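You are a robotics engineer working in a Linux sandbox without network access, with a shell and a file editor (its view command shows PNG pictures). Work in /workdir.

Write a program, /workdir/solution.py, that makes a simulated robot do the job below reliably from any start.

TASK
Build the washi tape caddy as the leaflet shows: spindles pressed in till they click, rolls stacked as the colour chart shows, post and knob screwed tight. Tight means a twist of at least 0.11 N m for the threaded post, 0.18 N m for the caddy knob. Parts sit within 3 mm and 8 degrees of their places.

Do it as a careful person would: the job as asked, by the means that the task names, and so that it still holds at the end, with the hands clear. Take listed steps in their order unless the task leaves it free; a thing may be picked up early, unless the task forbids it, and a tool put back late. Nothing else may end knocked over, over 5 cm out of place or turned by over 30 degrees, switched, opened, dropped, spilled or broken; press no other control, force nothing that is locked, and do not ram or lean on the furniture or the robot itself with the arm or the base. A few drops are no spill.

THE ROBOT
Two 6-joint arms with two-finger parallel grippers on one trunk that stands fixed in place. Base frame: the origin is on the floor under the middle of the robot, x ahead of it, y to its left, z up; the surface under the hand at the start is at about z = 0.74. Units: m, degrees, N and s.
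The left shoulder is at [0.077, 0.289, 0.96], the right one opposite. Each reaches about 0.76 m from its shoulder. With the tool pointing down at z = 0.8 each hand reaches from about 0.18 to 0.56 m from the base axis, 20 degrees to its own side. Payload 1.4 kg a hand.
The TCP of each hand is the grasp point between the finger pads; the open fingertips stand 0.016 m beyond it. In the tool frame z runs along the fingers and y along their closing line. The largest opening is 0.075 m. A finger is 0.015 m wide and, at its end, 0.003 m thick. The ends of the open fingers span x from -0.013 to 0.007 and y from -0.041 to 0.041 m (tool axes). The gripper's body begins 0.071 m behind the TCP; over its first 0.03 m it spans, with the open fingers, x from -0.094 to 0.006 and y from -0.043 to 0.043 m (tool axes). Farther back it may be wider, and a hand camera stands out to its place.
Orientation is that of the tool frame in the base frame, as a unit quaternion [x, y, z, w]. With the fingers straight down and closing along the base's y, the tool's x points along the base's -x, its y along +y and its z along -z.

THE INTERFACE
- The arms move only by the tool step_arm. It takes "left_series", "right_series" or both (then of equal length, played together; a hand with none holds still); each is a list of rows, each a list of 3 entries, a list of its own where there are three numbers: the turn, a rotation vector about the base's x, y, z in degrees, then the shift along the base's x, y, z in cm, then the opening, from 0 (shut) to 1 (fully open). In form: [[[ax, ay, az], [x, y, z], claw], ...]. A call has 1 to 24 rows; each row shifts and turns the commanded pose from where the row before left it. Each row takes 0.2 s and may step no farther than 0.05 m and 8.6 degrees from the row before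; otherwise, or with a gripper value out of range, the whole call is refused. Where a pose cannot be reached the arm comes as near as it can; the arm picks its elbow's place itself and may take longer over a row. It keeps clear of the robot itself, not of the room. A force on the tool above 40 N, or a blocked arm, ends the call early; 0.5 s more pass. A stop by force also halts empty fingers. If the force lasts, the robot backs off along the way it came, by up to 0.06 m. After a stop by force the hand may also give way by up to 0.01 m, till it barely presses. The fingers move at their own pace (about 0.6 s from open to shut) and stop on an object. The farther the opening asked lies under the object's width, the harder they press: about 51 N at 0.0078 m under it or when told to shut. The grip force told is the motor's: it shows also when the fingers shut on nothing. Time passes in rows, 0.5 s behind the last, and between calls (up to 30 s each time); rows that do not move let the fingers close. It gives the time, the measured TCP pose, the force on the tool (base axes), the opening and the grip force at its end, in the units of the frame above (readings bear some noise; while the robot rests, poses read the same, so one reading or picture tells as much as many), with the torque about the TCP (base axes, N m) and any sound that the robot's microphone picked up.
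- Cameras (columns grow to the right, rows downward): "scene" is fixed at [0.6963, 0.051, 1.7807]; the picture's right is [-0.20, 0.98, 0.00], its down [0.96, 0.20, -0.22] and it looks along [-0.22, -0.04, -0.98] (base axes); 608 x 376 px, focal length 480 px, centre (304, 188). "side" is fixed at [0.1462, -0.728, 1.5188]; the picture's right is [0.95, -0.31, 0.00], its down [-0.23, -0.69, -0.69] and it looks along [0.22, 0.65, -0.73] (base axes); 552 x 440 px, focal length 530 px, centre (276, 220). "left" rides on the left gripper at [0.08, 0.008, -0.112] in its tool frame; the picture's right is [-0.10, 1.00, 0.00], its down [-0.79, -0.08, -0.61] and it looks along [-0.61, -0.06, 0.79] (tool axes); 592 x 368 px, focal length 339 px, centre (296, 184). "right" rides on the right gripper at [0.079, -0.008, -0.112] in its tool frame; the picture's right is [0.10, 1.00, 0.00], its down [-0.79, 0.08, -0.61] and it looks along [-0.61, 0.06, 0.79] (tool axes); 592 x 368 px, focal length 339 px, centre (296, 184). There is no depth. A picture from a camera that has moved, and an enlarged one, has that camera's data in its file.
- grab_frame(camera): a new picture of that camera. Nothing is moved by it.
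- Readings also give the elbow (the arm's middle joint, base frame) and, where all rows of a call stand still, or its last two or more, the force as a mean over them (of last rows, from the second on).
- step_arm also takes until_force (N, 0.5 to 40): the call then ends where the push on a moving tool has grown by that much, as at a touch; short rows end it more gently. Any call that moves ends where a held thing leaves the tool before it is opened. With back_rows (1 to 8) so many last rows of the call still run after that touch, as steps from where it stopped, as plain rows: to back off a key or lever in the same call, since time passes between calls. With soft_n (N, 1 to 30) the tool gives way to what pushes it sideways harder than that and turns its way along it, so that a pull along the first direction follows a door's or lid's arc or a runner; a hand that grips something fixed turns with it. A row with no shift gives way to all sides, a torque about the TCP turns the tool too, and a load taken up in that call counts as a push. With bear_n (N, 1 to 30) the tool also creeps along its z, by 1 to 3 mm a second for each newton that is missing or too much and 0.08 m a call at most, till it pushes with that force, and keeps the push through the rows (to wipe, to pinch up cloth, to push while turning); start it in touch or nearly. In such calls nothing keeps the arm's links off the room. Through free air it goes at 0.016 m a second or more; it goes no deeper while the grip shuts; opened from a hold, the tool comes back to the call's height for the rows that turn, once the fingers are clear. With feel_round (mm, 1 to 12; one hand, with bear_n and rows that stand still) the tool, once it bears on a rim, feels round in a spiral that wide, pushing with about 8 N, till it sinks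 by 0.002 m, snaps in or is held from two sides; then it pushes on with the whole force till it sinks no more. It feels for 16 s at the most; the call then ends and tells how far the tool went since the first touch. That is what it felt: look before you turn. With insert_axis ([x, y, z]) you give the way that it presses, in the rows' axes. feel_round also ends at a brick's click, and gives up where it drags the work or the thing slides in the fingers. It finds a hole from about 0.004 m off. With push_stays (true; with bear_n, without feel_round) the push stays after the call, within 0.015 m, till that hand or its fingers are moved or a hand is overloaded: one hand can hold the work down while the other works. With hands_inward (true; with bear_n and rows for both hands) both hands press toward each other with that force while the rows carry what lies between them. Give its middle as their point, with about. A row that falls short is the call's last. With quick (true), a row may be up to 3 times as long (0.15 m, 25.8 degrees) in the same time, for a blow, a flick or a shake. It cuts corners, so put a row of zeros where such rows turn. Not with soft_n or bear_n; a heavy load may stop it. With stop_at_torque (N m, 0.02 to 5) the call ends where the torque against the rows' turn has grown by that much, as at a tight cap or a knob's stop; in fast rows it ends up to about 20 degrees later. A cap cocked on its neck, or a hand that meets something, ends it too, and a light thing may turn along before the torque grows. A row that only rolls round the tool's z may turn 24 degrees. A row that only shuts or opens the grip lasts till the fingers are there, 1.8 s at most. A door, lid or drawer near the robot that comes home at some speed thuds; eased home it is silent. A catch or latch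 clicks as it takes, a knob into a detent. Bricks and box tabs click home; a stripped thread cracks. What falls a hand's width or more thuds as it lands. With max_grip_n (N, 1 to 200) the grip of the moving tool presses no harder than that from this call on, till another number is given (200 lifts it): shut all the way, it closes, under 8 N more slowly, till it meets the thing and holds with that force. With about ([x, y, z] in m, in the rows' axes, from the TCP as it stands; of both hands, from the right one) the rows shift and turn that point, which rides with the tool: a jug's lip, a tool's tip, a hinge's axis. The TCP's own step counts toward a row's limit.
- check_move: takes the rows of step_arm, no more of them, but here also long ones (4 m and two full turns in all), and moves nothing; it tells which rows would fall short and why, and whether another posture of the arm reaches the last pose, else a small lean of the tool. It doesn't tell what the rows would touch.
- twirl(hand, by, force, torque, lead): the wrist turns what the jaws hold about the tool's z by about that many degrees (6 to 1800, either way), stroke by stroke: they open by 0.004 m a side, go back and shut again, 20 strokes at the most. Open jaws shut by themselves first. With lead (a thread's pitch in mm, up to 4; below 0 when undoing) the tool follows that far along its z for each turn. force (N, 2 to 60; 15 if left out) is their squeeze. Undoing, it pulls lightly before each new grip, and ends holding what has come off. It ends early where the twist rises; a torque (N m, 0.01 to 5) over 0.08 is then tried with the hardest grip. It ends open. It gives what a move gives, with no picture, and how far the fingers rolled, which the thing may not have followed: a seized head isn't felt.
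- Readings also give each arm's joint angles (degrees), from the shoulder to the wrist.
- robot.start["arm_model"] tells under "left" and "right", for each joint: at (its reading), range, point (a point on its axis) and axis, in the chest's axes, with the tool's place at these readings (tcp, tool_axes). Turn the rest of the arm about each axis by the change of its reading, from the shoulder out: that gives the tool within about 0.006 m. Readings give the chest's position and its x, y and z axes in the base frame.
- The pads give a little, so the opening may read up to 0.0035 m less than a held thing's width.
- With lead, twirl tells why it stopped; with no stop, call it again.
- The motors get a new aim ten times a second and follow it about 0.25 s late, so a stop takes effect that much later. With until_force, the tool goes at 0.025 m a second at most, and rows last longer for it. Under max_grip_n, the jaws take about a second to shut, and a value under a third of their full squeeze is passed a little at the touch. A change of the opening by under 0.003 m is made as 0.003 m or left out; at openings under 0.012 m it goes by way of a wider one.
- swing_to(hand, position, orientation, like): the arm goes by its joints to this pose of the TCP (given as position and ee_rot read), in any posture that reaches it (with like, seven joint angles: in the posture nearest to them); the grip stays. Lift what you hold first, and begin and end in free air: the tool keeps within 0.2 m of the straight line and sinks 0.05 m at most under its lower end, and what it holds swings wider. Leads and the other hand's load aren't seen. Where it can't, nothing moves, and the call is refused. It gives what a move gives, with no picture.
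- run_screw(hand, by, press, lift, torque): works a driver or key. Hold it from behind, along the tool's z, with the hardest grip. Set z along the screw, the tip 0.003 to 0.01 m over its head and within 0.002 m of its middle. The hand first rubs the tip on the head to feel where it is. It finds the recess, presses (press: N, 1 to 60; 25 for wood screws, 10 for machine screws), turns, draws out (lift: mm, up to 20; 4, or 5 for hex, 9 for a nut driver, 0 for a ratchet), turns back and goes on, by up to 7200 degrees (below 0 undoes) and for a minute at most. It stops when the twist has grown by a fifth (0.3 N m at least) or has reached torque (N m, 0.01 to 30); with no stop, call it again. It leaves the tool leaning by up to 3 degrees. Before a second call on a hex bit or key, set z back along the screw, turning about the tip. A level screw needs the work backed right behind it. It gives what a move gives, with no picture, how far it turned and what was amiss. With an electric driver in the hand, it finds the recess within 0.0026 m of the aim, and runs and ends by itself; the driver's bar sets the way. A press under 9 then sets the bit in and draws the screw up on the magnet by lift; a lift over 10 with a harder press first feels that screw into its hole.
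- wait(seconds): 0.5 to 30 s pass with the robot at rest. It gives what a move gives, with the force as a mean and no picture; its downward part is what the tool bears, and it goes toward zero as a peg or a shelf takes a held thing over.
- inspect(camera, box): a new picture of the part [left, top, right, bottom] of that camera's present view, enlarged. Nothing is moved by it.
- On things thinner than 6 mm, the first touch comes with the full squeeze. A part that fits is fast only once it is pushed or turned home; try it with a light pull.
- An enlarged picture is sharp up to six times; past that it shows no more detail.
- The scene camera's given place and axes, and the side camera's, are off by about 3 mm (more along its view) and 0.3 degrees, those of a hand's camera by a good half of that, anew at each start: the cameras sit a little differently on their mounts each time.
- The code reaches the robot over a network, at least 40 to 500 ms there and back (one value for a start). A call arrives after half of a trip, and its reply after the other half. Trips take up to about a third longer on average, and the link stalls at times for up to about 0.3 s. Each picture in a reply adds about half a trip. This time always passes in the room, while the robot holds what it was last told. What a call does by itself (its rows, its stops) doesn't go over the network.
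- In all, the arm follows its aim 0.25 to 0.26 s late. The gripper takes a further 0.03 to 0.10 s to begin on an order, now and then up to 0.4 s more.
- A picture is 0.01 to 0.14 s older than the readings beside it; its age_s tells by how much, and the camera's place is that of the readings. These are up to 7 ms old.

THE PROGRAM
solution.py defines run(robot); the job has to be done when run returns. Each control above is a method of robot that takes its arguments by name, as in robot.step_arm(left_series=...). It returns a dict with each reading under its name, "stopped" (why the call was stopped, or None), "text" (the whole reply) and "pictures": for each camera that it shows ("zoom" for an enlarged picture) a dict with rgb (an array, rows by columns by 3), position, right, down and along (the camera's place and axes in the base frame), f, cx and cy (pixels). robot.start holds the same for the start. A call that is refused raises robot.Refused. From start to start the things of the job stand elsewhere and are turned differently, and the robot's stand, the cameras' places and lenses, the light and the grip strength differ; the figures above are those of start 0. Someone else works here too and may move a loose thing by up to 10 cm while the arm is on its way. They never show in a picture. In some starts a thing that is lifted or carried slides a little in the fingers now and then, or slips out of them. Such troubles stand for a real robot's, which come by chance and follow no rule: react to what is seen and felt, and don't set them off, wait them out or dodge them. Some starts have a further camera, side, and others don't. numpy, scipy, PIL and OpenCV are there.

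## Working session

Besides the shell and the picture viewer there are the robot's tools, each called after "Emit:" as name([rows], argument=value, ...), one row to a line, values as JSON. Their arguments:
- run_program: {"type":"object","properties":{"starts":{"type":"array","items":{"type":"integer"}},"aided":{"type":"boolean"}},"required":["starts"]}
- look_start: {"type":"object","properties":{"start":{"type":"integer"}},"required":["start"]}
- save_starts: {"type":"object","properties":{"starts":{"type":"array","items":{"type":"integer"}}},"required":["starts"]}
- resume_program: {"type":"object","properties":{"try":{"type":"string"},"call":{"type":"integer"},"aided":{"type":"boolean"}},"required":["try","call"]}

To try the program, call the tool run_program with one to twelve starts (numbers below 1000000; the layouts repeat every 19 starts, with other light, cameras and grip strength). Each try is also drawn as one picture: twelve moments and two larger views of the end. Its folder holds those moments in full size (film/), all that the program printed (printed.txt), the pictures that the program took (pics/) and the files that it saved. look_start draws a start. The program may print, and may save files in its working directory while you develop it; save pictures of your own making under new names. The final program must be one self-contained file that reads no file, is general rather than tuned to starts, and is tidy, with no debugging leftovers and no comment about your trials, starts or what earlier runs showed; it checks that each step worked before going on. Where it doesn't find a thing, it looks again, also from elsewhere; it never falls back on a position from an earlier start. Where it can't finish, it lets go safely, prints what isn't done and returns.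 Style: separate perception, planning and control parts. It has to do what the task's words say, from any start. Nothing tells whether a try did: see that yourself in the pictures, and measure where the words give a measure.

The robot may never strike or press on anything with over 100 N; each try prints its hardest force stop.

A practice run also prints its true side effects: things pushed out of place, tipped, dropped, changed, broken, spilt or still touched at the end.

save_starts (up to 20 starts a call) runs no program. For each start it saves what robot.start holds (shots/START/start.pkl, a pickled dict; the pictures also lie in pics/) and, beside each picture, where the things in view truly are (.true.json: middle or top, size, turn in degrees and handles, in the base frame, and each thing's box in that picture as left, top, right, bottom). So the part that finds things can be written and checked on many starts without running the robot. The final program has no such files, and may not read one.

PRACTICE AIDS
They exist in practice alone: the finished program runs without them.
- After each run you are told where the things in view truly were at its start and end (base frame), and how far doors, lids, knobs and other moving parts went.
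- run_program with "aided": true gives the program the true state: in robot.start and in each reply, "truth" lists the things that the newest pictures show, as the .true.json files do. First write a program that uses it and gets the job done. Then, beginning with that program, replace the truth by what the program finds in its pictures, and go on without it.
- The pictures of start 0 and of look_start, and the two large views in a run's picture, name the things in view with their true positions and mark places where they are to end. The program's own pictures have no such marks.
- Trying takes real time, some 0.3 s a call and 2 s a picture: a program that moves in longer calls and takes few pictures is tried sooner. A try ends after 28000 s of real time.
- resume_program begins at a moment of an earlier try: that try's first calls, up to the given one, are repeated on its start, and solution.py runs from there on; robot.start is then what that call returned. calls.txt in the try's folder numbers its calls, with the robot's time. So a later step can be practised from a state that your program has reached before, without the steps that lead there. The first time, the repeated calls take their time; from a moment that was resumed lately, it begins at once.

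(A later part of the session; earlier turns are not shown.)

Emit:
run_program(starts=[0,2,3,4,5,6,7,8], aided=true)

```text
start 0: the program ran to its end; ended at 528 s after 211 calls; force stops 2, the hardest at 42 N; side effects: spindle is still touched; picture: runs/012_start0/film.png
truly, at the start (base frame, m): black washi roll middle [0.438, 0.281, 0.756], turned 133.0 degrees; brown washi roll middle [0.303, -0.131, 0.747], turned -73.0 degrees; grey washi roll middle [0.496, -0.311, 0.756], turned -29.0 degrees; white washi roll middle [0.477, -0.446, 0.752], turned 140.0 degrees; red washi roll middle [0.293, 0.229, 0.747], turned -82.0 degrees; orange washi roll middle [0.419, 0.069, 0.756], turned -58.0 degrees; yellow washi roll middle [0.564, 0.243, 0.756], turned -114.0 degrees; pink washi roll middle [0.549, -0.189, 0.756], turned 125.0 degrees; purple washi roll middle [0.395, -0.348, 0.756], turned -98.0 degrees; blue washi roll middle [0.391, -0.416, 0.756], turned 116.0 degrees; teal washi roll middle [0.304, -0.038, 0.747], turned -8.0 degrees; green washi roll middle [0.295, 0.15, 0.747], turned 109.0 degrees; three-armed plate middle [0.589, -0.32, 0.761], turned -90.0 degrees; threaded post middle [0.61, -0.205, 0.79], turned 90.0 degrees; spindle middle [0.506, 0.318, 0.751], turned 95.0 degrees; spindle middle [0.492, 0.038, 0.761], turned -104.0 degrees
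truly, at the end (base frame, m): black washi roll middle [0.438, 0.281, 0.756], turned 133.0 degrees; brown washi roll middle [0.303, -0.131, 0.747], turned -73.0 degrees; grey washi roll middle [0.496, -0.311, 0.756], turned -29.0 degrees; white washi roll middle [0.477, -0.446, 0.752], turned 140.0 degrees; red washi roll middle [0.293, 0.229, 0.747], turned -82.0 degrees; orange washi roll middle [0.419, 0.069, 0.756], turned -58.0 degrees; yellow washi roll middle [0.564, 0.243, 0.756], turned -114.0 degrees; pink washi roll middle [0.549, -0.189, 0.756], turned 125.0 degrees; purple washi roll middle [0.395, -0.348, 0.756], turned -98.0 degrees; blue washi roll middle [0.391, -0.416, 0.756], turned 116.0 degrees; teal washi roll middle [0.304, -0.038, 0.747], turned -8.0 degrees; green washi roll middle [0.295, 0.15, 0.747], turned 109.0 degrees; three-armed plate middle [0.589, -0.32, 0.761], turned -90.0 degrees; threaded post middle [0.566, -0.024, 0.812], turned -152.0 degrees; spindle middle [0.506, 0.318, 0.751], turned 95.0 degrees; spindle middle [0.5, 0.073, 0.761], turned 77.0 degrees
done 1 ['[155] MISHAP the left arm was stopped: stopped in row 2 (left hand): the force on the tool passed its limit at 40 N (the readings are from after the stop); the commanded pose is now the measured one', '[177] MISHAP the left arm was stopped: stopped in row 4 (left hand): the force on the tool passed its limit at 42 N (the readings are from after the stop); the commanded pose is now the measured one', '[200] MISHAP the peg did not find its socket', '[205] MISHAP the spindle is not seen in the hand', '[210] MISHAP the spindle is not seen in the hand']
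calls 211 cpu 50

start 2: the program ran to its end; ended at 627 s after 256 calls; force stops 0; side effects: spindle is still touched; caddy post is still touched; picture: runs/012_start2/film.png
truly, at the start (base frame, m): black washi roll middle [0.625, 0.343, 0.747], turned 148.0 degrees; brown washi roll middle [0.519, -0.207, 0.756], turned 114.0 degrees; grey washi roll middle [0.533, -0.289, 0.756], turned -27.0 degrees; white washi roll middle [0.572, -0.382, 0.756], turned 54.0 degrees; red washi roll middle [0.388, 0.286, 0.747], turned -56.0 degrees; orange washi roll middle [0.44, 0.173, 0.753], turned 159.0 degrees; yellow washi roll middle [0.477, 0.301, 0.753], turned 76.0 degrees; pink washi roll middle [0.441, -0.185, 0.754], turned -129.0 degrees; purple washi roll middle [0.396, -0.301, 0.747], turned 157.0 degrees; blue washi roll middle [0.407, -0.394, 0.747], turned -111.0 degrees; teal washi roll middle [0.394, -0.039, 0.747], turned -156.0 degrees; green washi roll middle [0.659, 0.058, 0.756], turned 98.0 degrees; three-armed plate middle [0.689, -0.32, 0.761], turned -90.0 degrees; threaded post middle [0.71, -0.205, 0.79], turned 90.0 degrees; spindle middle [0.481, 0.229, 0.76], turned 120.0 degrees; spindle middle [0.498, 0.15, 0.76], turned -38.0 degrees
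truly, at the end (base frame, m): black washi roll middle [0.625, 0.343, 0.747], turned 148.0 degrees; brown washi roll middle [0.519, -0.207, 0.756], turned 115.0 degrees; grey washi roll middle [0.533, -0.289, 0.756], turned -27.0 degrees; white washi roll middle [0.572, -0.382, 0.756], turned 54.0 degrees; red washi roll middle [0.388, 0.286, 0.747], turned -56.0 degrees; orange washi roll middle [0.44, 0.173, 0.753], turned 160.0 degrees; yellow washi roll middle [0.477, 0.302, 0.753], turned 76.0 degrees; pink washi roll middle [0.44, -0.185, 0.754], turned -128.0 degrees; purple washi roll middle [0.396, -0.301, 0.747], turned 157.0 degrees; blue washi roll middle [0.407, -0.394, 0.747], turned -111.0 degrees; teal washi roll middle [0.394, -0.039, 0.747], turned -156.0 degrees; green washi roll middle [0.659, 0.058, 0.756], turned 98.0 degrees; three-armed plate middle [0.69, -0.32, 0.761], turned -90.0 degrees; threaded post middle [0.667, -0.039, 0.811], turned 119.0 degrees; spindle middle [0.477, 0.222, 0.761], turned -122.0 degrees; spindle middle [0.688, -0.073, 0.807], turned 144.0 degrees
done 1 ['[175] MISHAP the peg did not find its socket', '[198] MISHAP the peg did not find its socket', '[221] MISHAP the peg did not find its socket', '[232] MISHAP the spindle is not seen in the hand', '[255] MISHAP the peg did not find its socket']
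calls 256 cpu 55

start 3: the program ran to its end; ended at 598 s after 427 calls; force stops 0; side effects: spindle is still touched; picture: runs/012_start3/film.png
truly, at the start (base frame, m): black washi roll middle [0.411, 0.182, 0.756], turned 148.0 degrees; brown washi roll middle [0.44, 0.074, 0.756], turned 99.0 degrees; grey washi roll middle [0.306, -0.442, 0.747], turned -55.0 degrees; white washi roll middle [0.5, -0.441, 0.753], turned -166.0 degrees; red washi roll middle [0.339, 0.068, 0.753], turned 77.0 degrees; orange washi roll middle [0.338, 0.139, 0.753], turned 171.0 degrees; yellow washi roll middle [0.538, 0.225, 0.756], turned 179.0 degrees; pink washi roll middle [0.29, -0.271, 0.747], turned 89.0 degrees; purple washi roll middle [0.29, -0.169, 0.747], turned 57.0 degrees; blue washi roll middle [0.289, -0.051, 0.747], turned 59.0 degrees; teal washi roll middle [0.553, 0.088, 0.756], turned -85.0 degrees; green washi roll middle [0.291, 0.226, 0.747], turned 87.0 degrees; three-armed plate middle [0.589, -0.32, 0.761], turned -90.0 degrees; threaded post middle [0.61, -0.205, 0.79], turned 90.0 degrees; spindle middle [0.444, 0.273, 0.76], turned -6.0 degrees; spindle middle [0.501, 0.128, 0.76], turned -115.0 degrees
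truly, at the end (base frame, m): black washi roll middle [0.411, 0.182, 0.756], turned 148.0 degrees; brown washi roll middle [0.44, 0.074, 0.756], turned 99.0 degrees; grey washi roll middle [0.306, -0.442, 0.747], turned -55.0 degrees; white washi roll middle [0.5, -0.442, 0.753], turned -166.0 degrees; red washi roll middle [0.338, 0.068, 0.753], turned 77.0 degrees; orange washi roll middle [0.338, 0.139, 0.753], turned 171.0 degrees; yellow washi roll middle [0.538, 0.225, 0.756], turned 179.0 degrees; pink washi roll middle [0.29, -0.271, 0.747], turned 89.0 degrees; purple washi roll middle [0.29, -0.169, 0.747], turned 57.0 degrees; blue washi roll middle [0.289, -0.051, 0.747], turned 59.0 degrees; teal washi roll middle [0.553, 0.088, 0.756], turned -85.0 degrees; green washi roll middle [0.291, 0.226, 0.747], turned 87.0 degrees; three-armed plate middle [0.589, -0.32, 0.761], turned -90.0 degrees; threaded post middle [0.544, -0.069, 0.808], turned -34.0 degrees; spindle middle [0.594, -0.101, 0.778], turned -163.0 degrees; spindle middle [0.547, -0.032, 0.779], turned -46.0 degrees
done 3 ['[130] MISHAP the peg did not find its socket', '[149] MISHAP the peg did not find its socket', '[168] MISHAP the peg did not find its socket', '[184] MISHAP the peg did not find its socket', '[225] WARN not seated', '[242] MISHAP the peg did not find its socket', '[265] MISHAP the peg did not find its socket', '[271] MISHAP the spindle is not seen in the hand']
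calls 427 cpu 79

start 4: the program ran to its end; ended at 451 s after 193 calls; force stops 0; side effects: none; picture: runs/012_start4/film.png
truly, at the start (base frame, m): black washi roll middle [0.45, 0.403, 0.753], turned 90.0 degrees; brown washi roll middle [0.415, -0.105, 0.756], turned 137.0 degrees; grey washi roll middle [0.252, -0.282, 0.747], turned 82.0 degrees; white washi roll middle [0.473, -0.312, 0.756], turned -11.0 degrees; red washi roll middle [0.234, 0.323, 0.747], turned 111.0 degrees; orange washi roll middle [0.404, 0.261, 0.756], turned 108.0 degrees; yellow washi roll middle [0.312, 0.399, 0.754], turned -125.0 degrees; pink washi roll middle [0.339, -0.233, 0.756], turned 44.0 degrees; purple washi roll middle [0.338, -0.157, 0.756], turned -109.0 degrees; blue washi roll middle [0.255, -0.075, 0.747], turned 154.0 degrees; teal washi roll middle [0.238, 0.195, 0.747], turned -125.0 degrees; green washi roll middle [0.235, 0.115, 0.747], turned 168.0 degrees; three-armed plate middle [0.539, -0.22, 0.761], turned -90.0 degrees; threaded post middle [0.56, -0.105, 0.79], turned 90.0 degrees; spindle middle [0.515, 0.353, 0.76], turned 19.0 degrees; spindle middle [0.395, 0.177, 0.76], turned -84.0 degrees
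truly, at the end (base frame, m): black washi roll middle [0.45, 0.403, 0.753], turned 90.0 degrees; brown washi roll middle [0.415, -0.105, 0.756], turned 137.0 degrees; grey washi roll middle [0.252, -0.282, 0.747], turned 82.0 degrees; white washi roll middle [0.473, -0.312, 0.756], turned -12.0 degrees; red washi roll middle [0.234, 0.323, 0.747], turned 111.0 degrees; orange washi roll middle [0.404, 0.261, 0.756], turned 108.0 degrees; yellow washi roll middle [0.312, 0.4, 0.754], turned -124.0 degrees; pink washi roll middle [0.339, -0.233, 0.756], turned 43.0 degrees; purple washi roll middle [0.338, -0.157, 0.756], turned -109.0 degrees; blue washi roll middle [0.255, -0.075, 0.747], turned 154.0 degrees; teal washi roll middle [0.238, 0.195, 0.747], turned -125.0 degrees; green washi roll middle [0.235, 0.115, 0.747], turned 168.0 degrees; three-armed plate middle [0.539, -0.22, 0.761], turned -90.0 degrees; threaded post middle [0.494, 0.009, 0.808], turned -94.0 degrees; spindle middle [0.51, 0.361, 0.761], turned 124.0 degrees; spindle middle [0.387, 0.182, 0.761], turned 150.0 degrees
done 0 []
calls 193 cpu 45

start 5: the program ran to its end; ended at 379 s after 183 calls; force stops 2, the hardest at 44 N; side effects: spindle is still touched; picture: runs/012_start5/film.png
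truly, at the start (base frame, m): black washi roll middle [0.35, 0.481, 0.747], turned -33.0 degrees; brown washi roll middle [0.431, 0.207, 0.756], turned 177.0 degrees; grey washi roll middle [0.281, -0.278, 0.756], turned 110.0 degrees; white washi roll middle [0.371, -0.233, 0.756], turned 132.0 degrees; red washi roll middle [0.21, 0.222, 0.747], turned -177.0 degrees; orange washi roll middle [0.186, 0.335, 0.747], turned 177.0 degrees; yellow washi roll middle [0.432, 0.391, 0.756], turned 93.0 degrees; pink washi roll middle [0.339, -0.047, 0.756], turned 131.0 degrees; purple washi roll middle [0.193, 0.141, 0.747], turned -158.0 degrees; blue washi roll middle [0.19, -0.158, 0.747], turned 61.0 degrees; teal washi roll middle [0.351, 0.217, 0.756], turned 82.0 degrees; green washi roll middle [0.287, 0.3, 0.756], turned -80.0 degrees; three-armed plate middle [0.489, -0.17, 0.761], turned -90.0 degrees; threaded post middle [0.51, -0.055, 0.79], turned 90.0 degrees; spindle middle [0.502, 0.394, 0.76], turned 10.0 degrees; spindle middle [0.51, 0.285, 0.793], turned 90.0 degrees
truly, at the end (base frame, m): black washi roll middle [0.35, 0.481, 0.747], turned -33.0 degrees; brown washi roll middle [0.432, 0.207, 0.756], turned 177.0 degrees; grey washi roll middle [0.282, -0.278, 0.756], turned 110.0 degrees; white washi roll middle [0.372, -0.233, 0.756], turned 132.0 degrees; red washi roll middle [0.21, 0.222, 0.747], turned -177.0 degrees; orange washi roll middle [0.186, 0.335, 0.747], turned 177.0 degrees; yellow washi roll middle [0.433, 0.391, 0.756], turned 93.0 degrees; pink washi roll middle [0.34, -0.047, 0.756], turned 131.0 degrees; purple washi roll middle [0.193, 0.141, 0.747], turned -158.0 degrees; blue washi roll middle [0.19, -0.158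, 0.747], turned 61.0 degrees; teal washi roll middle [0.352, 0.217, 0.756], turned 82.0 degrees; green washi roll middle [0.288, 0.3, 0.756], turned -80.0 degrees; three-armed plate middle [0.49, -0.17, 0.761], turned -90.0 degrees; threaded post middle [0.444, 0.067, 0.927], turned 102.0 degrees; spindle middle [0.502, 0.399, 0.761], turned 104.0 degrees; spindle middle [0.488, 0.061, 0.917], turned 71.0 degrees
done 2 ['[150] MISHAP the left arm was stopped: stopped in row 3 (left hand): the force on the tool passed its limit at 41 N (the readings are from after the stop); the commanded pose is now the measured one', '[176] MISHAP the left arm was stopped: stopped in row 3 (left hand): the force on the tool passed its limit at 44 N (the readings are from after the stop); the commanded pose is now the measured one', '[178] MISHAP the spindle sits badly in the hand', '[180] MISHAP the spindle sits badly in the hand', '[182] MISHAP the spindle sits badly in the hand']
calls 183 cpu 46

start 6: the program ran to its end; ended at 208 s after 152 calls; force stops 0; side effects: caddy post is still touched; picture: runs/012_start6/film.png
truly, at the start (base frame, m): black washi roll middle [0.615, 0.277, 0.756], turned -50.0 degrees; brown washi roll middle [0.305, -0.25, 0.747], turned 29.0 degrees; grey washi roll middle [0.456, -0.218, 0.756], turned 7.0 degrees; white washi roll middle [0.498, -0.39, 0.756], turned -157.0 degrees; red washi roll middle [0.409, 0.064, 0.756], turned 9.0 degrees; orange washi roll middle [0.293, 0.05, 0.747], turned 66.0 degrees; yellow washi roll middle [0.535, 0.211, 0.756], turned 130.0 degrees; pink washi roll middle [0.356, -0.184, 0.756], turned 90.0 degrees; purple washi roll middle [0.442, -0.278, 0.756], turned 83.0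 degrees; blue washi roll middle [0.388, -0.4, 0.756], turned 77.0 degrees; teal washi roll middle [0.312, 0.165, 0.747], turned 84.0 degrees; green washi roll middle [0.514, 0.042, 0.756], turned 154.0 degrees; three-armed plate middle [0.589, -0.32, 0.761], turned -90.0 degrees; threaded post middle [0.61, -0.205, 0.79], turned 90.0 degrees; spindle middle [0.502, 0.274, 0.76], turned -158.0 degrees; spindle middle [0.571, 0.111, 0.76], turned 2.0 degrees
truly, at the end (base frame, m): black washi roll middle [0.615, 0.277, 0.756], turned -50.0 degrees; brown washi roll middle [0.305, -0.25, 0.747], turned 29.0 degrees; grey washi roll middle [0.456, -0.218, 0.756], turned 7.0 degrees; white washi roll middle [0.498, -0.39, 0.756], turned -157.0 degrees; red washi roll middle [0.409, 0.064, 0.756], turned 9.0 degrees; orange washi roll middle [0.293, 0.05, 0.747], turned 66.0 degrees; yellow washi roll middle [0.535, 0.211, 0.756], turned 130.0 degrees; pink washi roll middle [0.356, -0.184, 0.756], turned 90.0 degrees; purple washi roll middle [0.442, -0.278, 0.756], turned 83.0 degrees; blue washi roll middle [0.388, -0.4, 0.756], turned 77.0 degrees; teal washi roll middle [0.312, 0.165, 0.747], turned 84.0 degrees; green washi roll middle [0.514, 0.042, 0.756], turned 154.0 degrees; three-armed plate middle [0.59, -0.32, 0.761], turned -90.0 degrees; threaded post middle [0.517, -0.08, 0.864], turned 101.0 degrees; spindle middle [0.5, 0.273, 0.76], turned -159.0 degrees; spindle middle [0.571, 0.111, 0.761], turned 1.0 degrees
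done 0 ['[75] MISHAP the post did not find its stud', '[82] MISHAP the post did not find its stud', '[105] MISHAP the post did not find its stud', '[128] MISHAP the post did not find its stud', '[151] MISHAP the post did not find its stud']
calls 152 cpu 47

start 7: the program ran to its end; ended at 389 s after 194 calls; force stops 0; side effects: spindle is still touched; picture: runs/012_start7/film.png
truly, at the start (base frame, m): black washi roll middle [0.551, 0.43, 0.756], turned -37.0 degrees; brown washi roll middle [0.338, -0.266, 0.753], turned -9.0 degrees; grey washi roll middle [0.292, -0.203, 0.747], turned 107.0 degrees; white washi roll middle [0.468, -0.269, 0.756], turned 101.0 degrees; red washi roll middle [0.532, 0.324, 0.756], turned 170.0 degrees; orange washi roll middle [0.298, 0.034, 0.747], turned -67.0 degrees; yellow washi roll middle [0.391, 0.408, 0.756], turned 174.0 degrees; pink washi roll middle [0.46, -0.048, 0.756], turned 119.0 degrees; purple washi roll middle [0.46, -0.172, 0.756], turned -89.0 degrees; blue washi roll middle [0.38, -0.169, 0.756], turned -8.0 degrees; teal washi roll middle [0.297, 0.146, 0.747], turned -132.0 degrees; green washi roll middle [0.301, 0.374, 0.747], turned 19.0 degrees; three-armed plate middle [0.589, -0.17, 0.761], turned -90.0 degrees; threaded post middle [0.61, -0.055, 0.79], turned 90.0 degrees; spindle middle [0.617, 0.42, 0.76], turned -136.0 degrees; spindle middle [0.309, 0.279, 0.751], turned -33.0 degrees
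truly, at the end (base frame, m): black washi roll middle [0.551, 0.43, 0.756], turned -37.0 degrees; brown washi roll middle [0.338, -0.266, 0.753], turned -10.0 degrees; grey washi roll middle [0.292, -0.203, 0.747], turned 107.0 degrees; white washi roll middle [0.468, -0.269, 0.756], turned 101.0 degrees; red washi roll middle [0.532, 0.324, 0.756], turned 170.0 degrees; orange washi roll middle [0.298, 0.034, 0.747], turned -67.0 degrees; yellow washi roll middle [0.391, 0.408, 0.756], turned 174.0 degrees; pink washi roll middle [0.46, -0.048, 0.756], turned 119.0 degrees; purple washi roll middle [0.46, -0.172, 0.756], turned -89.0 degrees; blue washi roll middle [0.38, -0.169, 0.756], turned -8.0 degrees; teal washi roll middle [0.297, 0.146, 0.747], turned -132.0 degrees; green washi roll middle [0.301, 0.374, 0.747], turned 19.0 degrees; three-armed plate middle [0.589, -0.17, 0.761], turned -90.0 degrees; threaded post middle [0.545, 0.085, 0.808], turned -148.0 degrees; spindle middle [0.616, 0.422, 0.76], turned 131.0 degrees; spindle middle [0.588, 0.079, 0.831], turned 101.0 degrees
done 1 ['[62] MISHAP the post did not find its stud', '[129] MISHAP the peg did not find its socket', '[145] MISHAP the peg did not find its socket', '[158] MISHAP the peg did not find its socket', '[174] MISHAP the peg did not find its socket', '[193] MISHAP the peg did not find its socket']
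calls 194 cpu 45

start 8: the program ran to its end; ended at 408 s after 247 calls; force stops 0; side effects: spindle is still touched; picture: runs/012_start8/film.png
truly, at the start (base frame, m): black washi roll middle [0.665, 0.294, 0.755], turned -124.0 degrees; brown washi roll middle [0.535, -0.198, 0.756], turned 149.0 degrees; grey washi roll middle [0.358, -0.277, 0.747], turned 175.0 degrees; white washi roll middle [0.484, -0.427, 0.756], turned -7.0 degrees; red washi roll middle [0.587, 0.064, 0.756], turned -165.0 degrees; orange washi roll middle [0.363, -0.035, 0.747], turned 7.0 degrees; yellow washi roll middle [0.488, 0.282, 0.756], turned -24.0 degrees; pink washi roll middle [0.362, -0.124, 0.747], turned 134.0 degrees; purple washi roll middle [0.467, -0.222, 0.756], turned -159.0 degrees; blue washi roll middle [0.386, -0.35, 0.753], turned -99.0 degrees; teal washi roll middle [0.507, 0.049, 0.756], turned 149.0 degrees; green washi roll middle [0.344, 0.042, 0.747], turned -49.0 degrees; three-armed plate middle [0.639, -0.32, 0.761], turned -90.0 degrees; threaded post middle [0.66, -0.205, 0.79], turned 90.0 degrees; spindle middle [0.547, 0.223, 0.76], turned -2.0 degrees; spindle middle [0.571, 0.16, 0.76], turned -133.0 degrees
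truly, at the end (base frame, m): black washi roll middle [0.665, 0.295, 0.755], turned -123.0 degrees; brown washi roll middle [0.535, -0.198, 0.756], turned 149.0 degrees; grey washi roll middle [0.358, -0.277, 0.747], turned 175.0 degrees; white washi roll middle [0.484, -0.427, 0.756], turned -7.0 degrees; red washi roll middle [0.587, 0.064, 0.756], turned -165.0 degrees; orange washi roll middle [0.363, -0.035, 0.747], turned 7.0 degrees; yellow washi roll middle [0.488, 0.282, 0.756], turned -24.0 degrees; pink washi roll middle [0.362, -0.124, 0.747], turned 134.0 degrees; purple washi roll middle [0.467, -0.222, 0.756], turned -159.0 degrees; blue washi roll middle [0.386, -0.35, 0.753], turned -99.0 degrees; teal washi roll middle [0.507, 0.049, 0.756], turned 149.0 degrees; green washi roll middle [0.344, 0.042, 0.747], turned -49.0 degrees; three-armed plate middle [0.64, -0.32, 0.761], turned -90.0 degrees; threaded post middle [0.593, -0.066, 0.808], turned 139.0 degrees; spindle middle [0.575, -0.03, 0.829], turned -172.0 degrees; spindle middle [0.571, 0.159, 0.76], turned -116.0 degrees
done 2 ['[72] MISHAP the post did not find its stud', '[134] MISHAP the peg did not find its socket', '[161] WARN not seated', '[185] MISHAP the peg did not find its socket', '[195] MISHAP the peg did not find its socket', '[214] MISHAP the peg did not find its socket', '[233] MISHAP the peg did not find its socket', '[246] MISHAP the peg did not find its socket']
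calls 247 cpu 51
```

```bash
cd /workdir; grep -v "  own\|  side\|  grip" runs/012_start3/notes.txt | cut -c1-190 | sed -n 1,110p
```

```text
[14] parts 22 {'back': ['black', 'brown', 'grey', 'white'], 'left': ['red', 'orange', 'yellow', 'pink'], 'right': ['purple', 'blue', 'teal', 'green']}
[30] calibration 7 [ 0.34  0.68  0.11 -1.66 -1.23  2.33]
[46] calibration 7 [-0.62  0.74  0.21  3.07  0.88  0.43]
[46] CKPT 0 cpu 31.42
[46] STEP post 102.4
[50] pick post right 0.3115 sup=0.88/171 d=[ 0.11  0.42 -0.    2.12 -1.48 -0.58] sd=[0.09 0.25 0.5  0.31 0.07 0.25]
[55] shut 0.0186 44.8 [ 0.06 -0.08 -0.01  0.54 -0.12  1.29]
[57] assembly sup=0.88/236 d=[ 0.   -0.   -0.   -0.03  0.05 -0.  ] sd=[0.02 0.02 0.14 0.06 0.06 0.05]
[57] place 0.001767 lean 30
[60] align [ -0.29   0.47  -0.03   1.83   0.77 -11.26]
[63] align [-0.32  0.93 -0.04 -2.55 -1.5  -3.12]
[66] align [-0.16  0.65 -0.04 -3.13 -1.77 -2.81]
[69] align [-0.42  0.98 -0.07 -4.26 -2.89  2.41]
[72] align [-0.22  0.71 -0.1  -4.24 -2.86  2.45]
[75] align [ 0.21 -0.06 -0.05 -3.6  -2.43  1.67]
[77] lower 7.559 [-0.49  0.42] [-0.2, 0.8, 9.7]
[78]   seated sup=0.50/117 d=[ 0.02 -0.28  0.   -0.35 -0.17 -3.35] sd=[0.28 0.16 0.3  0.09 0.29 0.15] [-0.15 -0.15  4.21]
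[78] stroke 156 72
[82] turned 0 -152.2 0.0188 [4.3, 1.5, 4.1] [0.3, 0.18, 0.05]
[84] turned 1 -152 0.0188 [-9.1, -6.3, 0.0] [0.17, -0.05, 0.07]
[86] turned 2 -151.9 0.0186 [-8.3, -5.9, 0.6] [0.0, -0.01, 0.06]
[88] turned 3 -152.1 0.0188 [-8.4, -7.9, 0.7] [0.03, -0.03, 0.03]
[90] turned 4 -151.6 0.0186 [-10.6, -7.9, 0.5] [0.04, -0.16, 0.08]
[92] turned 5 -152.1 0.0188 [-6.3, -6.3, -0.3] [-0.05, 0.14, 0.1]
[94] turned 6 -152.1 0.0186 [0.2, -1.0, 0.0] [-0.1, 0.09, 0.1]
[96] turned 7 -151.7 0.0188 [7.9, 5.8, 2.7] [-0.23, 0.34, 0.05]
[98] turned 8 -152.5 0.0188 [10.1, 6.5, 2.7] [-0.08, 0.32, 0.04]
   [100] stopped in row 18 (right hand): the torque grew by the amount asked; the commanded pose is now the measured one ['stopped in row 18 (right hand): the torque grew by the amount asked
[100] turned 9 -113.3 0.0186 [4.0, 3.2, 2.8] [-0.07, 0.14, -0.15]
[101]   seated sup=0.44/97 d=[-0.01 -0.15  0.   -0.39 -0.08 -1.04] sd=[0.3  0.15 0.3  0.07 0.3  0.2 ] [-0.28 -0.09  3.17]
   [103] stopped in row 5 (right hand): the torque grew by the amount asked; the commanded pose is now the measured one ['stopped in row 5 (right hand): the torque grew by the amount asked; 
[103] turned 10 -12.58 0.0188 [-9.3, -3.4, -0.3] [0.09, -0.06, -0.03]
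[104]   seated sup=0.62/152 d=[-0.06  0.27  0.    0.37  0.   -2.82] sd=[0.23 0.11 0.3  0.08 0.28 0.12] [ 0.18 -0.04  0.35]
   [106] stopped in row 7 (right hand): the torque grew by the amount asked; the commanded pose is now the measured one ['stopped in row 7 (right hand): the torque grew by the amount asked; 
[106] turned 11 -28.59 0.0186 [-6.2, -2.8, -2.3] [0.08, -0.07, -0.02]
[107]   seated sup=0.55/131 d=[ 0.22 -0.26 -0.   -0.14 -0.05  0.03] sd=[0.24 0.14 0.3  0.09 0.28 0.13] [0.05 0.11 0.39]
[109] CKPT 1 cpu 35.76
[109] STEP back spindle 273.1
[113] pick spindle left 1.149 sup=0.78/182 d=[ 0.1  -0.    0.14  0.62  1.48  0.69] sd=[0.4  0.5  0.11 0.04 0.08 0.3 ]
[116] shut 0.0215 44.6 [ 0.04  0.06  0.01 -0.15  0.48 -0.65]
[118] assembly sup=0.66/411 d=[ 0.   -0.    1.31  2.48  2.67 -0.  ] sd=[0.02 0.02 1.25 0.09 0.08 0.05]
[118] place 0.1184 lean 60
[122] align [-0.33 -0.78 -0.14 -2.56 -2.24 -5.91]
[125] align [-0.51 -0.15  0.01  0.44 -1.14  3.64]
[128] align [-0.29  0.25 -0.01  0.08  0.58  0.55]
[129] lower 5.603 [ 0.29 -2.56] [-0.6, 1.3, 3.1]
[130]   seated sup=0.83/69 d=[ 0.3  -1.41 -0.    1.59 -0.75  1.05] sd=[0.64 0.44 0.3  0.49 0.79 0.38] [ 2.38 -0.58  8.66]
[130] MISHAP the peg did not find its socket
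[131] STEP back spindle 304.3
[132] assembly sup=0.65/324 d=[ 0.   -0.   -0.83 -0.02 -0.03 -0.  ] sd=[0.02 0.02 2.24 0.1  0.08 0.05]
[132] place 0.07992 lean 61.05
[135] align [ 0.83 -0.41 -0.24 -0.91 -0.64 -6.94]
[138] align [ 0.08 -0.15  0.27 -1.22 -0.57 -1.01]
[141] align [-0.55 -0.04  0.25 -0.12 -1.02  0.6 ]
[144] align [-0.02 -0.18 -0.11  1.14  0.28  3.1 ]
[147] align [-0.32  0.38 -0.1  -0.05  0.1  -0.04]
[148] lower 6.052 [ 1.9  -1.88] [2.0, -1.2, 1.3]
[149]   seated sup=0.84/70 d=[ 0.17 -1.2  -0.    2.43 -1.4   0.64] sd=[0.64 0.47 0.3  0.52 0.77 0.39] [ 3.1  -1.31  8.7 ]
[149] MISHAP the peg did not find its socket
[150] STEP back spindle 315.9
[151] assembly sup=0.65/325 d=[-0.   -0.   -1.08 -0.03 -0.03 -0.  ] sd=[0.02 0.02 1.39 0.1  0.08 0.05]
[151] place 0.08384 lean 60.74
[154] align [ 0.01 -0.44 -0.42 -1.28 -1.4  -8.42]
[157] align [-0.11 -0.03  0.17 -0.33 -1.38  0.74]
[160] align [-0.46  0.11  0.18 -0.3  -1.5   0.73]
[163] align [ 0.05 -0.23  0.16  1.6  -0.69  3.97]
[166] align [ 0.16  0.18  0.13 -0.74  0.67 -0.92]
[167] lower 5.937 [ 3.52 -2.43] [-4.7, 2.8, 4.1]
[168]   seated sup=0.17/69 d=[ 0.6   1.19 -0.    0.84 -0.61  0.4 ] sd=[0.85 0.74 0.3  0.6  0.81 0.42] [ 0.17 -0.27  8.34]
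[168] MISHAP the peg did not find its socket
[169] STEP back spindle 327.6
[170] assembly sup=0.66/331 d=[ 0.   -0.   -0.71  0.11 -0.01 -0.  ] sd=[0.02 0.02 1.86 0.09 0.08 0.05]
[170] place 0.08153 lean 60.83
[173] align [ 0.27 -0.16 -0.29 -0.33 -1.81 -9.63]
[176] align [-0.46 -0.23  0.3  -0.04 -1.31  1.05]
[179] align [-0.44  0.14  0.26 -0.74 -1.73  1.72]
[182] align [ 0.1  -0.14 -0.11 -0.11 -0.74  1.33]
[183] lower 5.909 [ 2.5  -0.76] [-1.8, 0.8, 3.8]
[184]   seated sup=0.85/74 d=[ 0.45 -1.34 -0.    2.22 -0.99  1.1 ] sd=[0.61 0.42 0.3  0.51 0.77 0.38] [ 2.97 -0.74  9.02]
[184] MISHAP the peg did not find its socket
[185] STEP back spindle 337.8
[186] assembly sup=0.64/334 d=[ 0.   -0.   -0.55  0.02 -0.03 -0.  ] sd=[0.02 0.02 1.15 0.09 0.08 0.05]
[186] place 0.09655 lean 61
[189] align [ 0.38 -0.3  -0.02  0.15 -3.39 -8.19]
[192] align [-0.17 -0.2   0.14 -0.91 -1.41  0.7 ]
[195] align [-0.54 -0.01  0.04 -0.32 -1.24  0.69]
[198] align [-0.22  0.31  0.21 -1.09  0.73 -0.27]
[201] align [ 0.21 -0.08 -0.2   0.07  2.05  2.38]
[204] align [ 0.24 -0.2  -0.46  1.34  0.47  2.86]
[206] lower 4.621 [-0.83 -2.7 ] [-4.0, 2.0, 2.4]
[207] press 4 [-0.95 -0.56 -0.59  1.33 -4.67  5.94] [-6.4, 2.9, 5.4] [0.12, 0.06, 0.04]
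[208] press 8 [-1.46 -0.77 -0.8   1.15 -5.77  5.69] [-4.6, 4.0, 5.5] [0.13, 0.13, -0.03]
[209] press 12 [-1.88 -1.13 -1.1   2.5  -7.88  5.02] [-1.8, 2.9, 8.2] [0.19, 0.15, 0.03]
[210] press 16 [-2.37 -1.48 -1.23  3.37 -9.55  4.48] [-4.4, 3.3, 8.9] [0.19, 0.19, 0.03]
[211] press 20 [ -2.92  -1.86  -1.55   4.21 -11.49   3.97] [-5.5, 4.9, 10.3] [0.2, 0.15, 0.01]
[212] press 24 [ -3.53  -2.15  -2.     4.83 -13.71   3.66] [-3.7, 3.2, 11.1] [0.12, 0.21, 0.01]
[213] press 28 [ -4.31  -2.68  -2.35   6.38 -17.16   3.23] [-6.7, 3.4, 11.4] [0.06, 0.16, 0.03]
[214] press 32 [ -4.88  -3.43  -2.62   7.58 -18.93   3.01] [-2.3, 1.1, 12.2] [0.06, 0.2, -0.03]
[215] press 36 [ -5.38  -4.35  -2.88  10.06 -22.31   2.19] [-2.4, 0.3, 12.0] [0.01, 0.19, -0.01]
[216] press 40 [ -5.95  -4.91  -3.17  11.06 -24.56   1.75] [-2.4, -0.4, 12.7] [0.05, 0.16, 0.01]
[217] press 44 [ -6.43  -5.29  -3.66  11.44 -26.86   1.06] [-2.1, -0.6, 14.0] [0.05, 0.17, 0.05]
[218] press 48 [ -6.93  -5.86  -4.12  12.29 -30.16  -0.5 ] [-4.5, -0.8, 15.0] [0.06, 0.09, 0.06]
[219] press 52 [ -7.26  -6.08  -4.4   12.88 -31.78  -1.56] [-4.2, -0.2, 14.5] [-0.02, 0.17, 0.02]
[220] press 56 [ -7.77  -6.57  -4.72  13.47 -33.18  -2.3 ] [-5.1, -2.2, 15.3] [0.06, 0.16, 0.02]
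[221] press 60 [ -8.14  -7.2   -4.86  13.97 -35.44  -3.44] [-2.7, -3.4, 15.2] [0.03, 0.17, 0.02]
[222] eased [-0.99 -1.07 -0.95  1.96 -4.91  4.31] [1.4, -1.4, -0.7]
[225]   seated sup=0.16/87 d=[-0.03 -0.05 -0.    0.1  -0.07  0.75] sd=[0.19 0.19 0.3  0.14 0.18 0.16] [ 0.12 -0.09  0.75]
[225] WARN not seated
[225] CKPT 2 cpu 46.3
[225] STEP left spindle 374.6
```

```bash
cd /workdir && grep -A200 LADDER runs/012_start4/notes.txt | grep -v "  own\|  grip" | cut -c1-260 | head -70
```

```text
[152] LADDER 0.2 3 [-2.3, -1.1, 4.2] [-0.23, -0.08, -0.03]
   [153] stopped in row 6 (right hand): the held thing left the tool; the commanded pose is now the measured one ['stopped in row 6 (right hand): the held thing left the tool; the commanded pose is now the measured one']
[153]   rolled [  2.73  -1.37 -21.14   5.75  10.83   2.41] stopped in row 6 (right hand): the held thing left the tool; the commanded pose is now the measured one [-0.7, -0.5, -0.4] [0.03, 0.01, 0.0]
[154]   side sup=0.59/221 d=[ 0.07  0.07 -0.28  1.46 -0.27 -0.2 ] sd=[0.06 0.07 0.55 0.13 0.39 0.19]
[154]   seated sup=0.38/119 d=[-0.11  0.27 -0.    0.32  0.04 -0.38] sd=[0.28 0.16 0.3  0.1  0.29 0.19] [ 0.13 -0.03  3.36]
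[155] assembly sup=0.35/28 d=[-0.   -0.    0.    3.99 -5.21 -0.  ] sd=[0.02 0.02 4.   0.16 0.51 0.05]
[155]   truth [{'name': 'threaded post', 'centre': [0.492, 0.011, 0.808], 'size': [0.02, 0.02, 0.082], 'yaw': -91.0, 'tilt': 0, 'foot_top_z': [0.767, 0.849]}]
[158] LADDER 0.3 3 [4.1, 2.1, 4.0] [-0.21, 0.02, -0.03]
   [159] stopped in row 8 (right hand): the held thing left the tool; the commanded pose is now the measured one ['stopped in row 8 (right hand): the held thing left the tool; the commanded pose is now the measured one']
[159]   rolled [  3.5   -2.09 -28.08   7.59  12.52   3.1 ] stopped in row 8 (right hand): the held thing left the tool; the commanded pose is now the measured one [-0.7, 0.6, 0.2] [0.09, -0.04, 0.03]
[160]   side sup=0.59/220 d=[ 0.01 -0.01  0.35  0.28 -0.16 -0.14] sd=[0.07 0.07 0.57 0.13 0.38 0.18]
[160]   seated sup=0.42/123 d=[-0.1   0.24 -0.    0.39  0.07 -0.6 ] sd=[0.27 0.15 0.3  0.1  0.29 0.17] [0.22 0.   3.14]
[161] assembly sup=0.25/35 d=[-0.   -0.    0.    0.9   5.44  0.  ] sd=[0.02 0.02 4.   0.16 0.55 0.05]
[161]   truth [{'name': 'threaded post', 'centre': [0.492, 0.011, 0.808], 'size': [0.02, 0.02, 0.082], 'yaw': -92.0, 'tilt': 0, 'foot_top_z': [0.767, 0.849]}]
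[164] LADDER 0.3 10 [4.9, 2.1, 11.1] [-0.45, 0.09, -0.01]
   [165] stopped in row 12 (right hand): the held thing left the tool; the commanded pose is now the measured one ['stopped in row 12 (right hand): the held thing left the tool; the commanded pose is now the measured one']
[165]   rolled [  4.29  -2.72 -46.1   13.6   11.7    1.12] stopped in row 12 (right hand): the held thing left the tool; the commanded pose is now the measured one [0.4, 0.3, 0.3] [0.11, -0.08, 0.01]
[166]   side sup=0.59/220 d=[ 0.1  -0.11  1.05 -0.05 -0.58  0.17] sd=[0.06 0.07 0.64 0.13 0.38 0.18]
[166]   seated sup=0.64/129 d=[-0.06  0.36 -0.    0.27  0.07 -2.85] sd=[0.23 0.13 0.3  0.09 0.28 0.13] [0.01 0.02 0.29]
[167] assembly sup=0.20/35 d=[-0.   -0.   -0.    0.32  3.08  0.  ] sd=[0.02 0.02 4.   0.28 0.94 0.05]
[167]   truth [{'name': 'threaded post', 'centre': [0.492, 0.01, 0.808], 'size': [0.02, 0.02, 0.082], 'yaw': -92.0, 'tilt': 0, 'foot_top_z': [0.767, 0.85]}]
[170] LADDER 0.45 10 [4.7, 2.4, 8.8] [-0.44, 0.06, -0.01]
   [171] stopped in row 12 (right hand): the held thing left the tool; the commanded pose is now the measured one ['stopped in row 12 (right hand): the held thing left the tool; the commanded pose is now the measured one']
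[171]   rolled [  4.06  -2.88 -43.02  12.9   11.08   2.63] stopped in row 12 (right hand): the held thing left the tool; the commanded pose is now the measured one [0.7, 0.5, -0.4] [0.1, -0.09, 0.01]
[172]   side sup=0.59/220 d=[-0.02 -0.1  -1.53  1.19 -0.47 -0.1 ] sd=[0.06 0.07 0.61 0.12 0.38 0.18]
[172]   seated sup=0.66/129 d=[-0.05  0.32 -0.    0.25  0.06  0.  ] sd=[0.24 0.13 0.3  0.1  0.28 0.13] [0.02 0.02 0.29]
[173] assembly sup=0.21/37 d=[ 0.   -0.    0.    1.02  9.17  0.  ] sd=[0.02 0.02 4.   0.23 0.85 0.05]
[173]   truth [{'name': 'threaded post', 'centre': [0.494, 0.01, 0.808], 'size': [0.02, 0.02, 0.082], 'yaw': -94.0, 'tilt': 0, 'foot_top_z': [0.767, 0.85]}]
[176] LADDER 0.6 15 [3.7, 1.5, 13.1] [-0.41, -0.01, -0.06]
   [177] stopped in row 4 (right hand): the held thing left the tool; the commanded pose is now the measured one ['stopped in row 4 (right hand): the held thing left the tool; the commanded pose is now the measured one']
[177]   rolled [  2.91  -0.23 -13.8    2.4   11.04  -2.68] stopped in row 4 (right hand): the held thing left the tool; the commanded pose is now the measured one [-1.7, -0.3, 0.0] [0.07, -0.04, 0.0]
[178]   side sup=0.59/221 d=[-0.05  0.17 -1.7   0.14  0.25 -0.21] sd=[0.06 0.07 0.47 0.13 0.37 0.18]
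[178]   seated sup=0.68/104 d=[-0.21  0.35 -0.    0.4   0.05 -0.08] sd=[0.27 0.15 0.3  0.11 0.28 0.15] [ 0.15 -0.1   0.22]
[179] assembly sup=0.27/32 d=[ 0.   -0.    0.    0.86  5.78  0.  ] sd=[0.02 0.02 4.   0.15 0.25 0.05]
[179]   truth [{'name': 'threaded post', 'centre': [0.494, 0.01, 0.808], 'size': [0.02, 0.02, 0.082], 'yaw': -94.0, 'tilt': 0, 'foot_top_z': [0.767, 0.849]}]
[182] LADDER 0.8 15 [4.5, 0.5, 15.0] [-0.5, 0.09, 0.02]
   [183] stopped in row 12 (right hand): the held thing left the tool; the commanded pose is now the measured one ['stopped in row 12 (right hand): the held thing left the tool; the commanded pose is now the measured one']
[183]   rolled [  3.6   -3.17 -45.4   15.23  11.45  -0.03] stopped in row 12 (right hand): the held thing left the tool; the commanded pose is now the measured one [0.0, -0.2, 0.5] [0.04, 0.01, 0.03]
[184]   side sup=0.60/220 d=[-0.02  0.02 -0.78  0.01 -0.51  0.07] sd=[0.07 0.07 0.5  0.15 0.38 0.18]
[184]   seated sup=0.65/130 d=[-0.13  0.42 -0.    0.26  0.04 -0.01] sd=[0.23 0.13 0.3  0.11 0.28 0.13] [-0.04 -0.05  0.2 ]
[185] assembly sup=0.05/36 d=[-0.   -0.    0.    0.52  1.64  0.  ] sd=[0.02 0.02 4.   0.4  0.8  0.05]
[185]   truth [{'name': 'threaded post', 'centre': [0.494, 0.009, 0.808], 'size': [0.02, 0.02, 0.082], 'yaw': -94.0, 'tilt': 0, 'foot_top_z': [0.767, 0.849]}]
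[188] LADDER 1.2 15 [3.9, 1.0, 14.8] [-0.44, 0.0, -0.03]
   [189] stopped in row 4 (right hand): the held thing left the tool; the commanded pose is now the measured one ['stopped in row 4 (right hand): the held thing left the tool; the commanded pose is now the measured one']
[189]   rolled [  3.12  -0.99 -13.67   2.75  10.76  -2.07] stopped in row 4 (right hand): the held thing left the tool; the commanded pose is now the measured one [-2.4, -1.2, 0.0] [0.15, -0.06, 0.04]
[190]   side sup=0.60/222 d=[ 0.01  0.02 -1.81  0.64 -0.37  0.03] sd=[0.06 0.06 0.44 0.15 0.37 0.18]
[190]   seated sup=0.72/107 d=[-0.17  0.25 -0.    0.34  0.06  0.02] sd=[0.26 0.15 0.3  0.12 0.28 0.14] [ 0.16 -0.06  0.22]
[191] assembly sup=0.16/47 d=[-0.   -0.   -0.    0.94  7.84 -0.  ] sd=[0.02 0.02 4.   0.17 0.43 0.05]
[191]   truth [{'name': 'threaded post', 'centre': [0.494, 0.009, 0.808], 'size': [0.02, 0.02, 0.082], 'yaw': -94.0, 'tilt': 0, 'foot_top_z': [0.767, 0.849]}]
```

```bash
cd /workdir && grep -B400 -m1 LADDER runs/012_start4/notes.txt | grep -v "  own\|  grip\|  side" | cut -c1-170 | tail -75
```

```text
[60] place 0.002478 lean 30
[63] align [ -0.13  -0.94  -0.     4.92   1.03 -11.47]
[66] align [-0.37 -0.01 -0.03  0.97 -0.33  0.36]
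[67] lower 3.571 [0.51 0.93] [1.6, 1.6, 7.3]
[68]   seated sup=0.60/102 d=[ 0.01  0.16 -0.    0.28  0.08  0.68] sd=[0.27 0.17 0.3  0.13 0.28 0.15] [0.17 0.09 4.25]
[68] stroke 148 72
[72] turned 0 -144.2 0.0187 [-7.9, -8.7, 0.4] [0.09, -0.11, 0.01]
[74] turned 1 -143.5 0.0187 [-6.2, -7.9, 0.9] [-0.07, 0.11, 0.08]
[76] turned 2 -144 0.0187 [-6.8, -7.6, 0.4] [-0.05, 0.0, 0.1]
[78] turned 3 -144.3 0.0187 [-7.8, -9.2, 0.6] [-0.04, -0.13, 0.04]
[80] turned 4 -143.9 0.0187 [-7.4, -8.8, 0.3] [0.04, -0.09, 0.03]
[82] turned 5 -144.1 0.019 [-8.6, -9.0, 1.0] [0.04, -0.05, 0.08]
[84] turned 6 -143.8 0.0187 [-8.1, -8.2, 2.1] [0.18, -0.03, 0.1]
[86] turned 7 -143.8 0.0187 [-7.8, -9.5, 0.5] [0.09, -0.15, 0.1]
[88] turned 8 -144.4 0.0187 [-6.6, -6.3, 0.4] [0.06, -0.19, 0.03]
[90] turned 9 -143.5 0.019 [-6.6, -8.9, 0.4] [0.05, -0.05, 0.11]
   [92] stopped in row 8 (right hand): the torque grew by the amount asked; the commanded pose is now the measured one ['stopped in row 8 (right hand): the torque grew by
[92] turned 10 -31.64 0.0187 [-4.3, -3.1, -0.9] [0.03, -0.04, -0.04]
[93]   seated sup=0.34/139 d=[-0.02 -0.08  0.   -0.23 -0.08 -0.15] sd=[0.28 0.12 0.3  0.08 0.29 0.2 ] [-0.17 -0.1   4.09]
   [95] stopped in row 7 (right hand): the torque grew by the amount asked; the commanded pose is now the measured one ['stopped in row 7 (right hand): the torque grew by
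[95] turned 11 -29.74 0.0187 [-5.8, -3.7, -0.4] [0.07, -0.03, -0.07]
[96]   seated sup=0.40/141 d=[-0.03 -0.15  0.    0.09 -0.06 -0.64] sd=[0.27 0.13 0.3  0.08 0.29 0.17] [ 0.2  -0.09  3.61]
   [98] stopped in row 9 (right hand): the torque grew by the amount asked; the commanded pose is now the measured one ['stopped in row 9 (right hand): the torque grew by
[98] turned 12 -41.89 0.017 [-5.7, -2.7, -1.9] [0.13, -0.08, -0.07]
[99]   seated sup=0.39/124 d=[-0.04  0.1  -0.    0.31  0.03 -0.3 ] sd=[0.28 0.16 0.3  0.08 0.29 0.18] [0.24 0.   3.95]
   [101] stopped in row 7 (right hand): the torque grew by the amount asked; the commanded pose is now the measured one ['stopped in row 7 (right hand): the torque grew b
[101] turned 13 -28.93 0.017 [-5.2, -3.3, -1.6] [0.12, -0.04, -0.01]
[102]   seated sup=0.38/122 d=[-0.01 -0.15  0.   -0.28 -0.13  0.12] sd=[0.28 0.16 0.3  0.09 0.29 0.17] [-0.18 -0.13  4.37]
[104] turned 14 -143.6 0.0168 [-8.5, -9.3, -2.9] [0.02, -0.09, 0.05]
   [106] stopped in row 8 (right hand): the torque grew by the amount asked; the commanded pose is now the measured one ['stopped in row 8 (right hand): the torque grew b
[106] turned 15 -35.32 0.0187 [-5.9, -3.8, -1.4] [0.11, -0.07, -0.07]
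[107]   seated sup=0.16/129 d=[-0.06  0.13 -0.   -0.09 -0.03 -1.52] sd=[0.28 0.18 0.3  0.12 0.29 0.16] [-0.18 -0.07  2.73]
   [109] stopped in row 6 (right hand): the torque grew by the amount asked; the commanded pose is now the measured one ['stopped in row 6 (right hand): the torque grew b
[109] turned 16 -16.99 0.019 [-8.4, -3.9, 1.1] [0.05, -0.05, -0.02]
[110]   seated sup=0.12/147 d=[ 0.02 -0.08 -0.   -0.5  -0.1  -0.14] sd=[0.28 0.19 0.3  0.12 0.29 0.18] [-0.44 -0.09  4.1 ]
   [112] stopped in row 4 (right hand): the torque grew by the amount asked; the commanded pose is now the measured one ['stopped in row 4 (right hand): the torque grew b
[112] turned 17 -2.571 0.019 [-7.2, -3.5, 1.1] [0.03, 0.07, -0.13]
[113]   seated sup=0.14/143 d=[-0.01  0.02  0.   -0.26 -0.06  0.11] sd=[0.28 0.17 0.3  0.11 0.29 0.2 ] [-0.28 -0.07  4.36]
   [115] stopped in row 5 (right hand): the torque grew by the amount asked; the commanded pose is now the measured one ['stopped in row 5 (right hand): the torque grew b
[115] turned 18 -15.86 0.019 [-5.5, -3.2, -1.0] [0.08, 0.01, -0.05]
[116]   seated sup=0.17/168 d=[-0.09  0.4   0.    1.07  0.21  0.55] sd=[0.28 0.18 0.3  0.11 0.29 0.17] [0.79 0.14 4.79]
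   [118] stopped in row 5 (right hand): the torque grew by the amount asked; the commanded pose is now the measured one ['stopped in row 5 (right hand): the torque grew b
[118] turned 19 -10.72 0.0187 [-6.6, -3.8, -0.8] [0.02, -0.02, -0.01]
[119]   seated sup=0.11/159 d=[ 0.04 -0.05 -0.    0.2   0.05  0.89] sd=[0.28 0.21 0.3  0.13 0.29 0.19] [0.24 0.07 5.14]
   [121] stopped in row 7 (right hand): the torque grew by the amount asked; the commanded pose is now the measured one ['stopped in row 7 (right hand): the torque grew b
[121] turned 20 -19.23 0.0187 [-7.1, -3.0, -1.8] [0.01, -0.05, -0.08]
[122]   seated sup=0.36/145 d=[-0.12  0.27 -0.    0.43  0.07 -0.86] sd=[0.27 0.11 0.3  0.08 0.29 0.17] [ 0.23 -0.02  3.38]
   [124] stopped in row 6 (right hand): the torque grew by the amount asked; the commanded pose is now the measured one ['stopped in row 6 (right hand): the torque grew b
[124] turned 21 -19.56 0.0187 [-6.6, -4.0, 0.0] [0.07, -0.03, -0.06]
[125]   seated sup=0.33/142 d=[ 0.02 -0.28  0.   -0.29 -0.12 -1.32] sd=[0.26 0.12 0.3  0.09 0.29 0.17] [-0.09 -0.1   2.93]
   [127] stopped in row 7 (right hand): the torque grew by the amount asked; the commanded pose is now the measured one ['stopped in row 7 (right hand): the torque grew b
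[127] turned 22 -19.09 0.0187 [-6.5, -3.6, 0.6] [0.08, 0.01, -0.08]
[128]   seated sup=0.36/164 d=[ 0.07 -0.38  0.   -0.3  -0.11 -1.28] sd=[0.27 0.12 0.3  0.08 0.29 0.17] [-0.03 -0.07  2.97]
   [130] stopped in row 10 (right hand): the torque grew by the amount asked; the commanded pose is now the measured one ['stopped in row 10 (right hand): the torque grew
[130] turned 23 -47.91 0.0173 [-3.9, -3.0, -1.7] [0.07, -0.05, -0.05]
[131]   seated sup=0.38/117 d=[-0.04  0.05 -0.    0.21 -0.02 -0.06] sd=[0.28 0.17 0.3  0.09 0.29 0.18] [ 0.17 -0.05  4.18]
   [133] stopped in row 10 (right hand): the torque grew by the amount asked; the commanded pose is now the measured one ['stopped in row 10 (right hand): the torque grew
[133] turned 24 -45.6 0.0187 [-5.0, -2.0, -2.4] [0.08, -0.05, -0.04]
[134]   seated sup=0.42/106 d=[-0.05 -0.04  0.   -0.18 -0.11 -0.07] sd=[0.28 0.12 0.3  0.07 0.29 0.18] [-0.15 -0.14  4.17]
   [136] stopped in row 6 (right hand): the torque grew by the amount asked; the commanded pose is now the measured one ['stopped in row 6 (right hand): the torque grew b
[136] turned 25 -18.44 0.0187 [-5.9, -3.9, -1.6] [0.1, 0.02, -0.01]
[137]   seated sup=0.36/143 d=[ 0.06 -0.3   0.   -0.32 -0.15 -1.51] sd=[0.26 0.13 0.3  0.1  0.28 0.17] [-0.1  -0.1   2.67]
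   [139] stopped in row 7 (right hand): the torque grew by the amount asked; the commanded pose is now the measured one ['stopped in row 7 (right hand): the torque grew b
[139] turned 26 -20.99 0.0187 [-4.9, -2.8, 0.0] [0.02, 0.03, -0.12]
[140]   seated sup=0.31/158 d=[ 0.07 -0.48  0.   -0.25 -0.15 -0.05] sd=[0.26 0.14 0.3  0.1  0.28 0.17] [ 0.1  -0.09  4.12]
   [142] stopped in row 10 (right hand): the torque grew by the amount asked; the commanded pose is now the measured one ['stopped in row 10 (right hand): the torque grew
[142] turned 27 -49.87 0.017 [-5.3, -3.7, 0.6] [0.07, -0.13, -0.09]
[143]   seated sup=0.41/115 d=[-0.1   0.22 -0.    0.3   0.02 -0.44] sd=[0.29 0.16 0.3  0.1  0.29 0.2 ] [ 0.15 -0.05  3.74]
   [145] stopped in row 10 (right hand): the torque grew by the amount asked; the commanded pose is now the measured one ['stopped in row 10 (right hand): the torque grew
[145] turned 28 -51.66 0.017 [-4.9, -3.4, -0.8] [0.07, -0.09, -0.08]
[146]   seated sup=0.39/118 d=[-0.04  0.13 -0.    0.27  0.03  0.16] sd=[0.29 0.17 0.3  0.1  0.29 0.19] [0.17 0.   3.89]
   [148] stopped in row 9 (right hand): the torque grew by the amount asked; the commanded pose is now the measured one ['stopped in row 9 (right hand): the torque grew b
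[148] turned 29 -40.66 0.0163 [-4.8, -3.4, -0.8] [0.14, -0.08, -0.01]
[149]   seated sup=0.31/123 d=[-0.15  0.22  0.    0.3   0.02 -1.49] sd=[0.28 0.19 0.3  0.11 0.29 0.19] [ 0.14 -0.09  2.25]
[152] LADDER 0.2 3 [-2.3, -1.1, 4.2] [-0.23, -0.08, -0.03]
```

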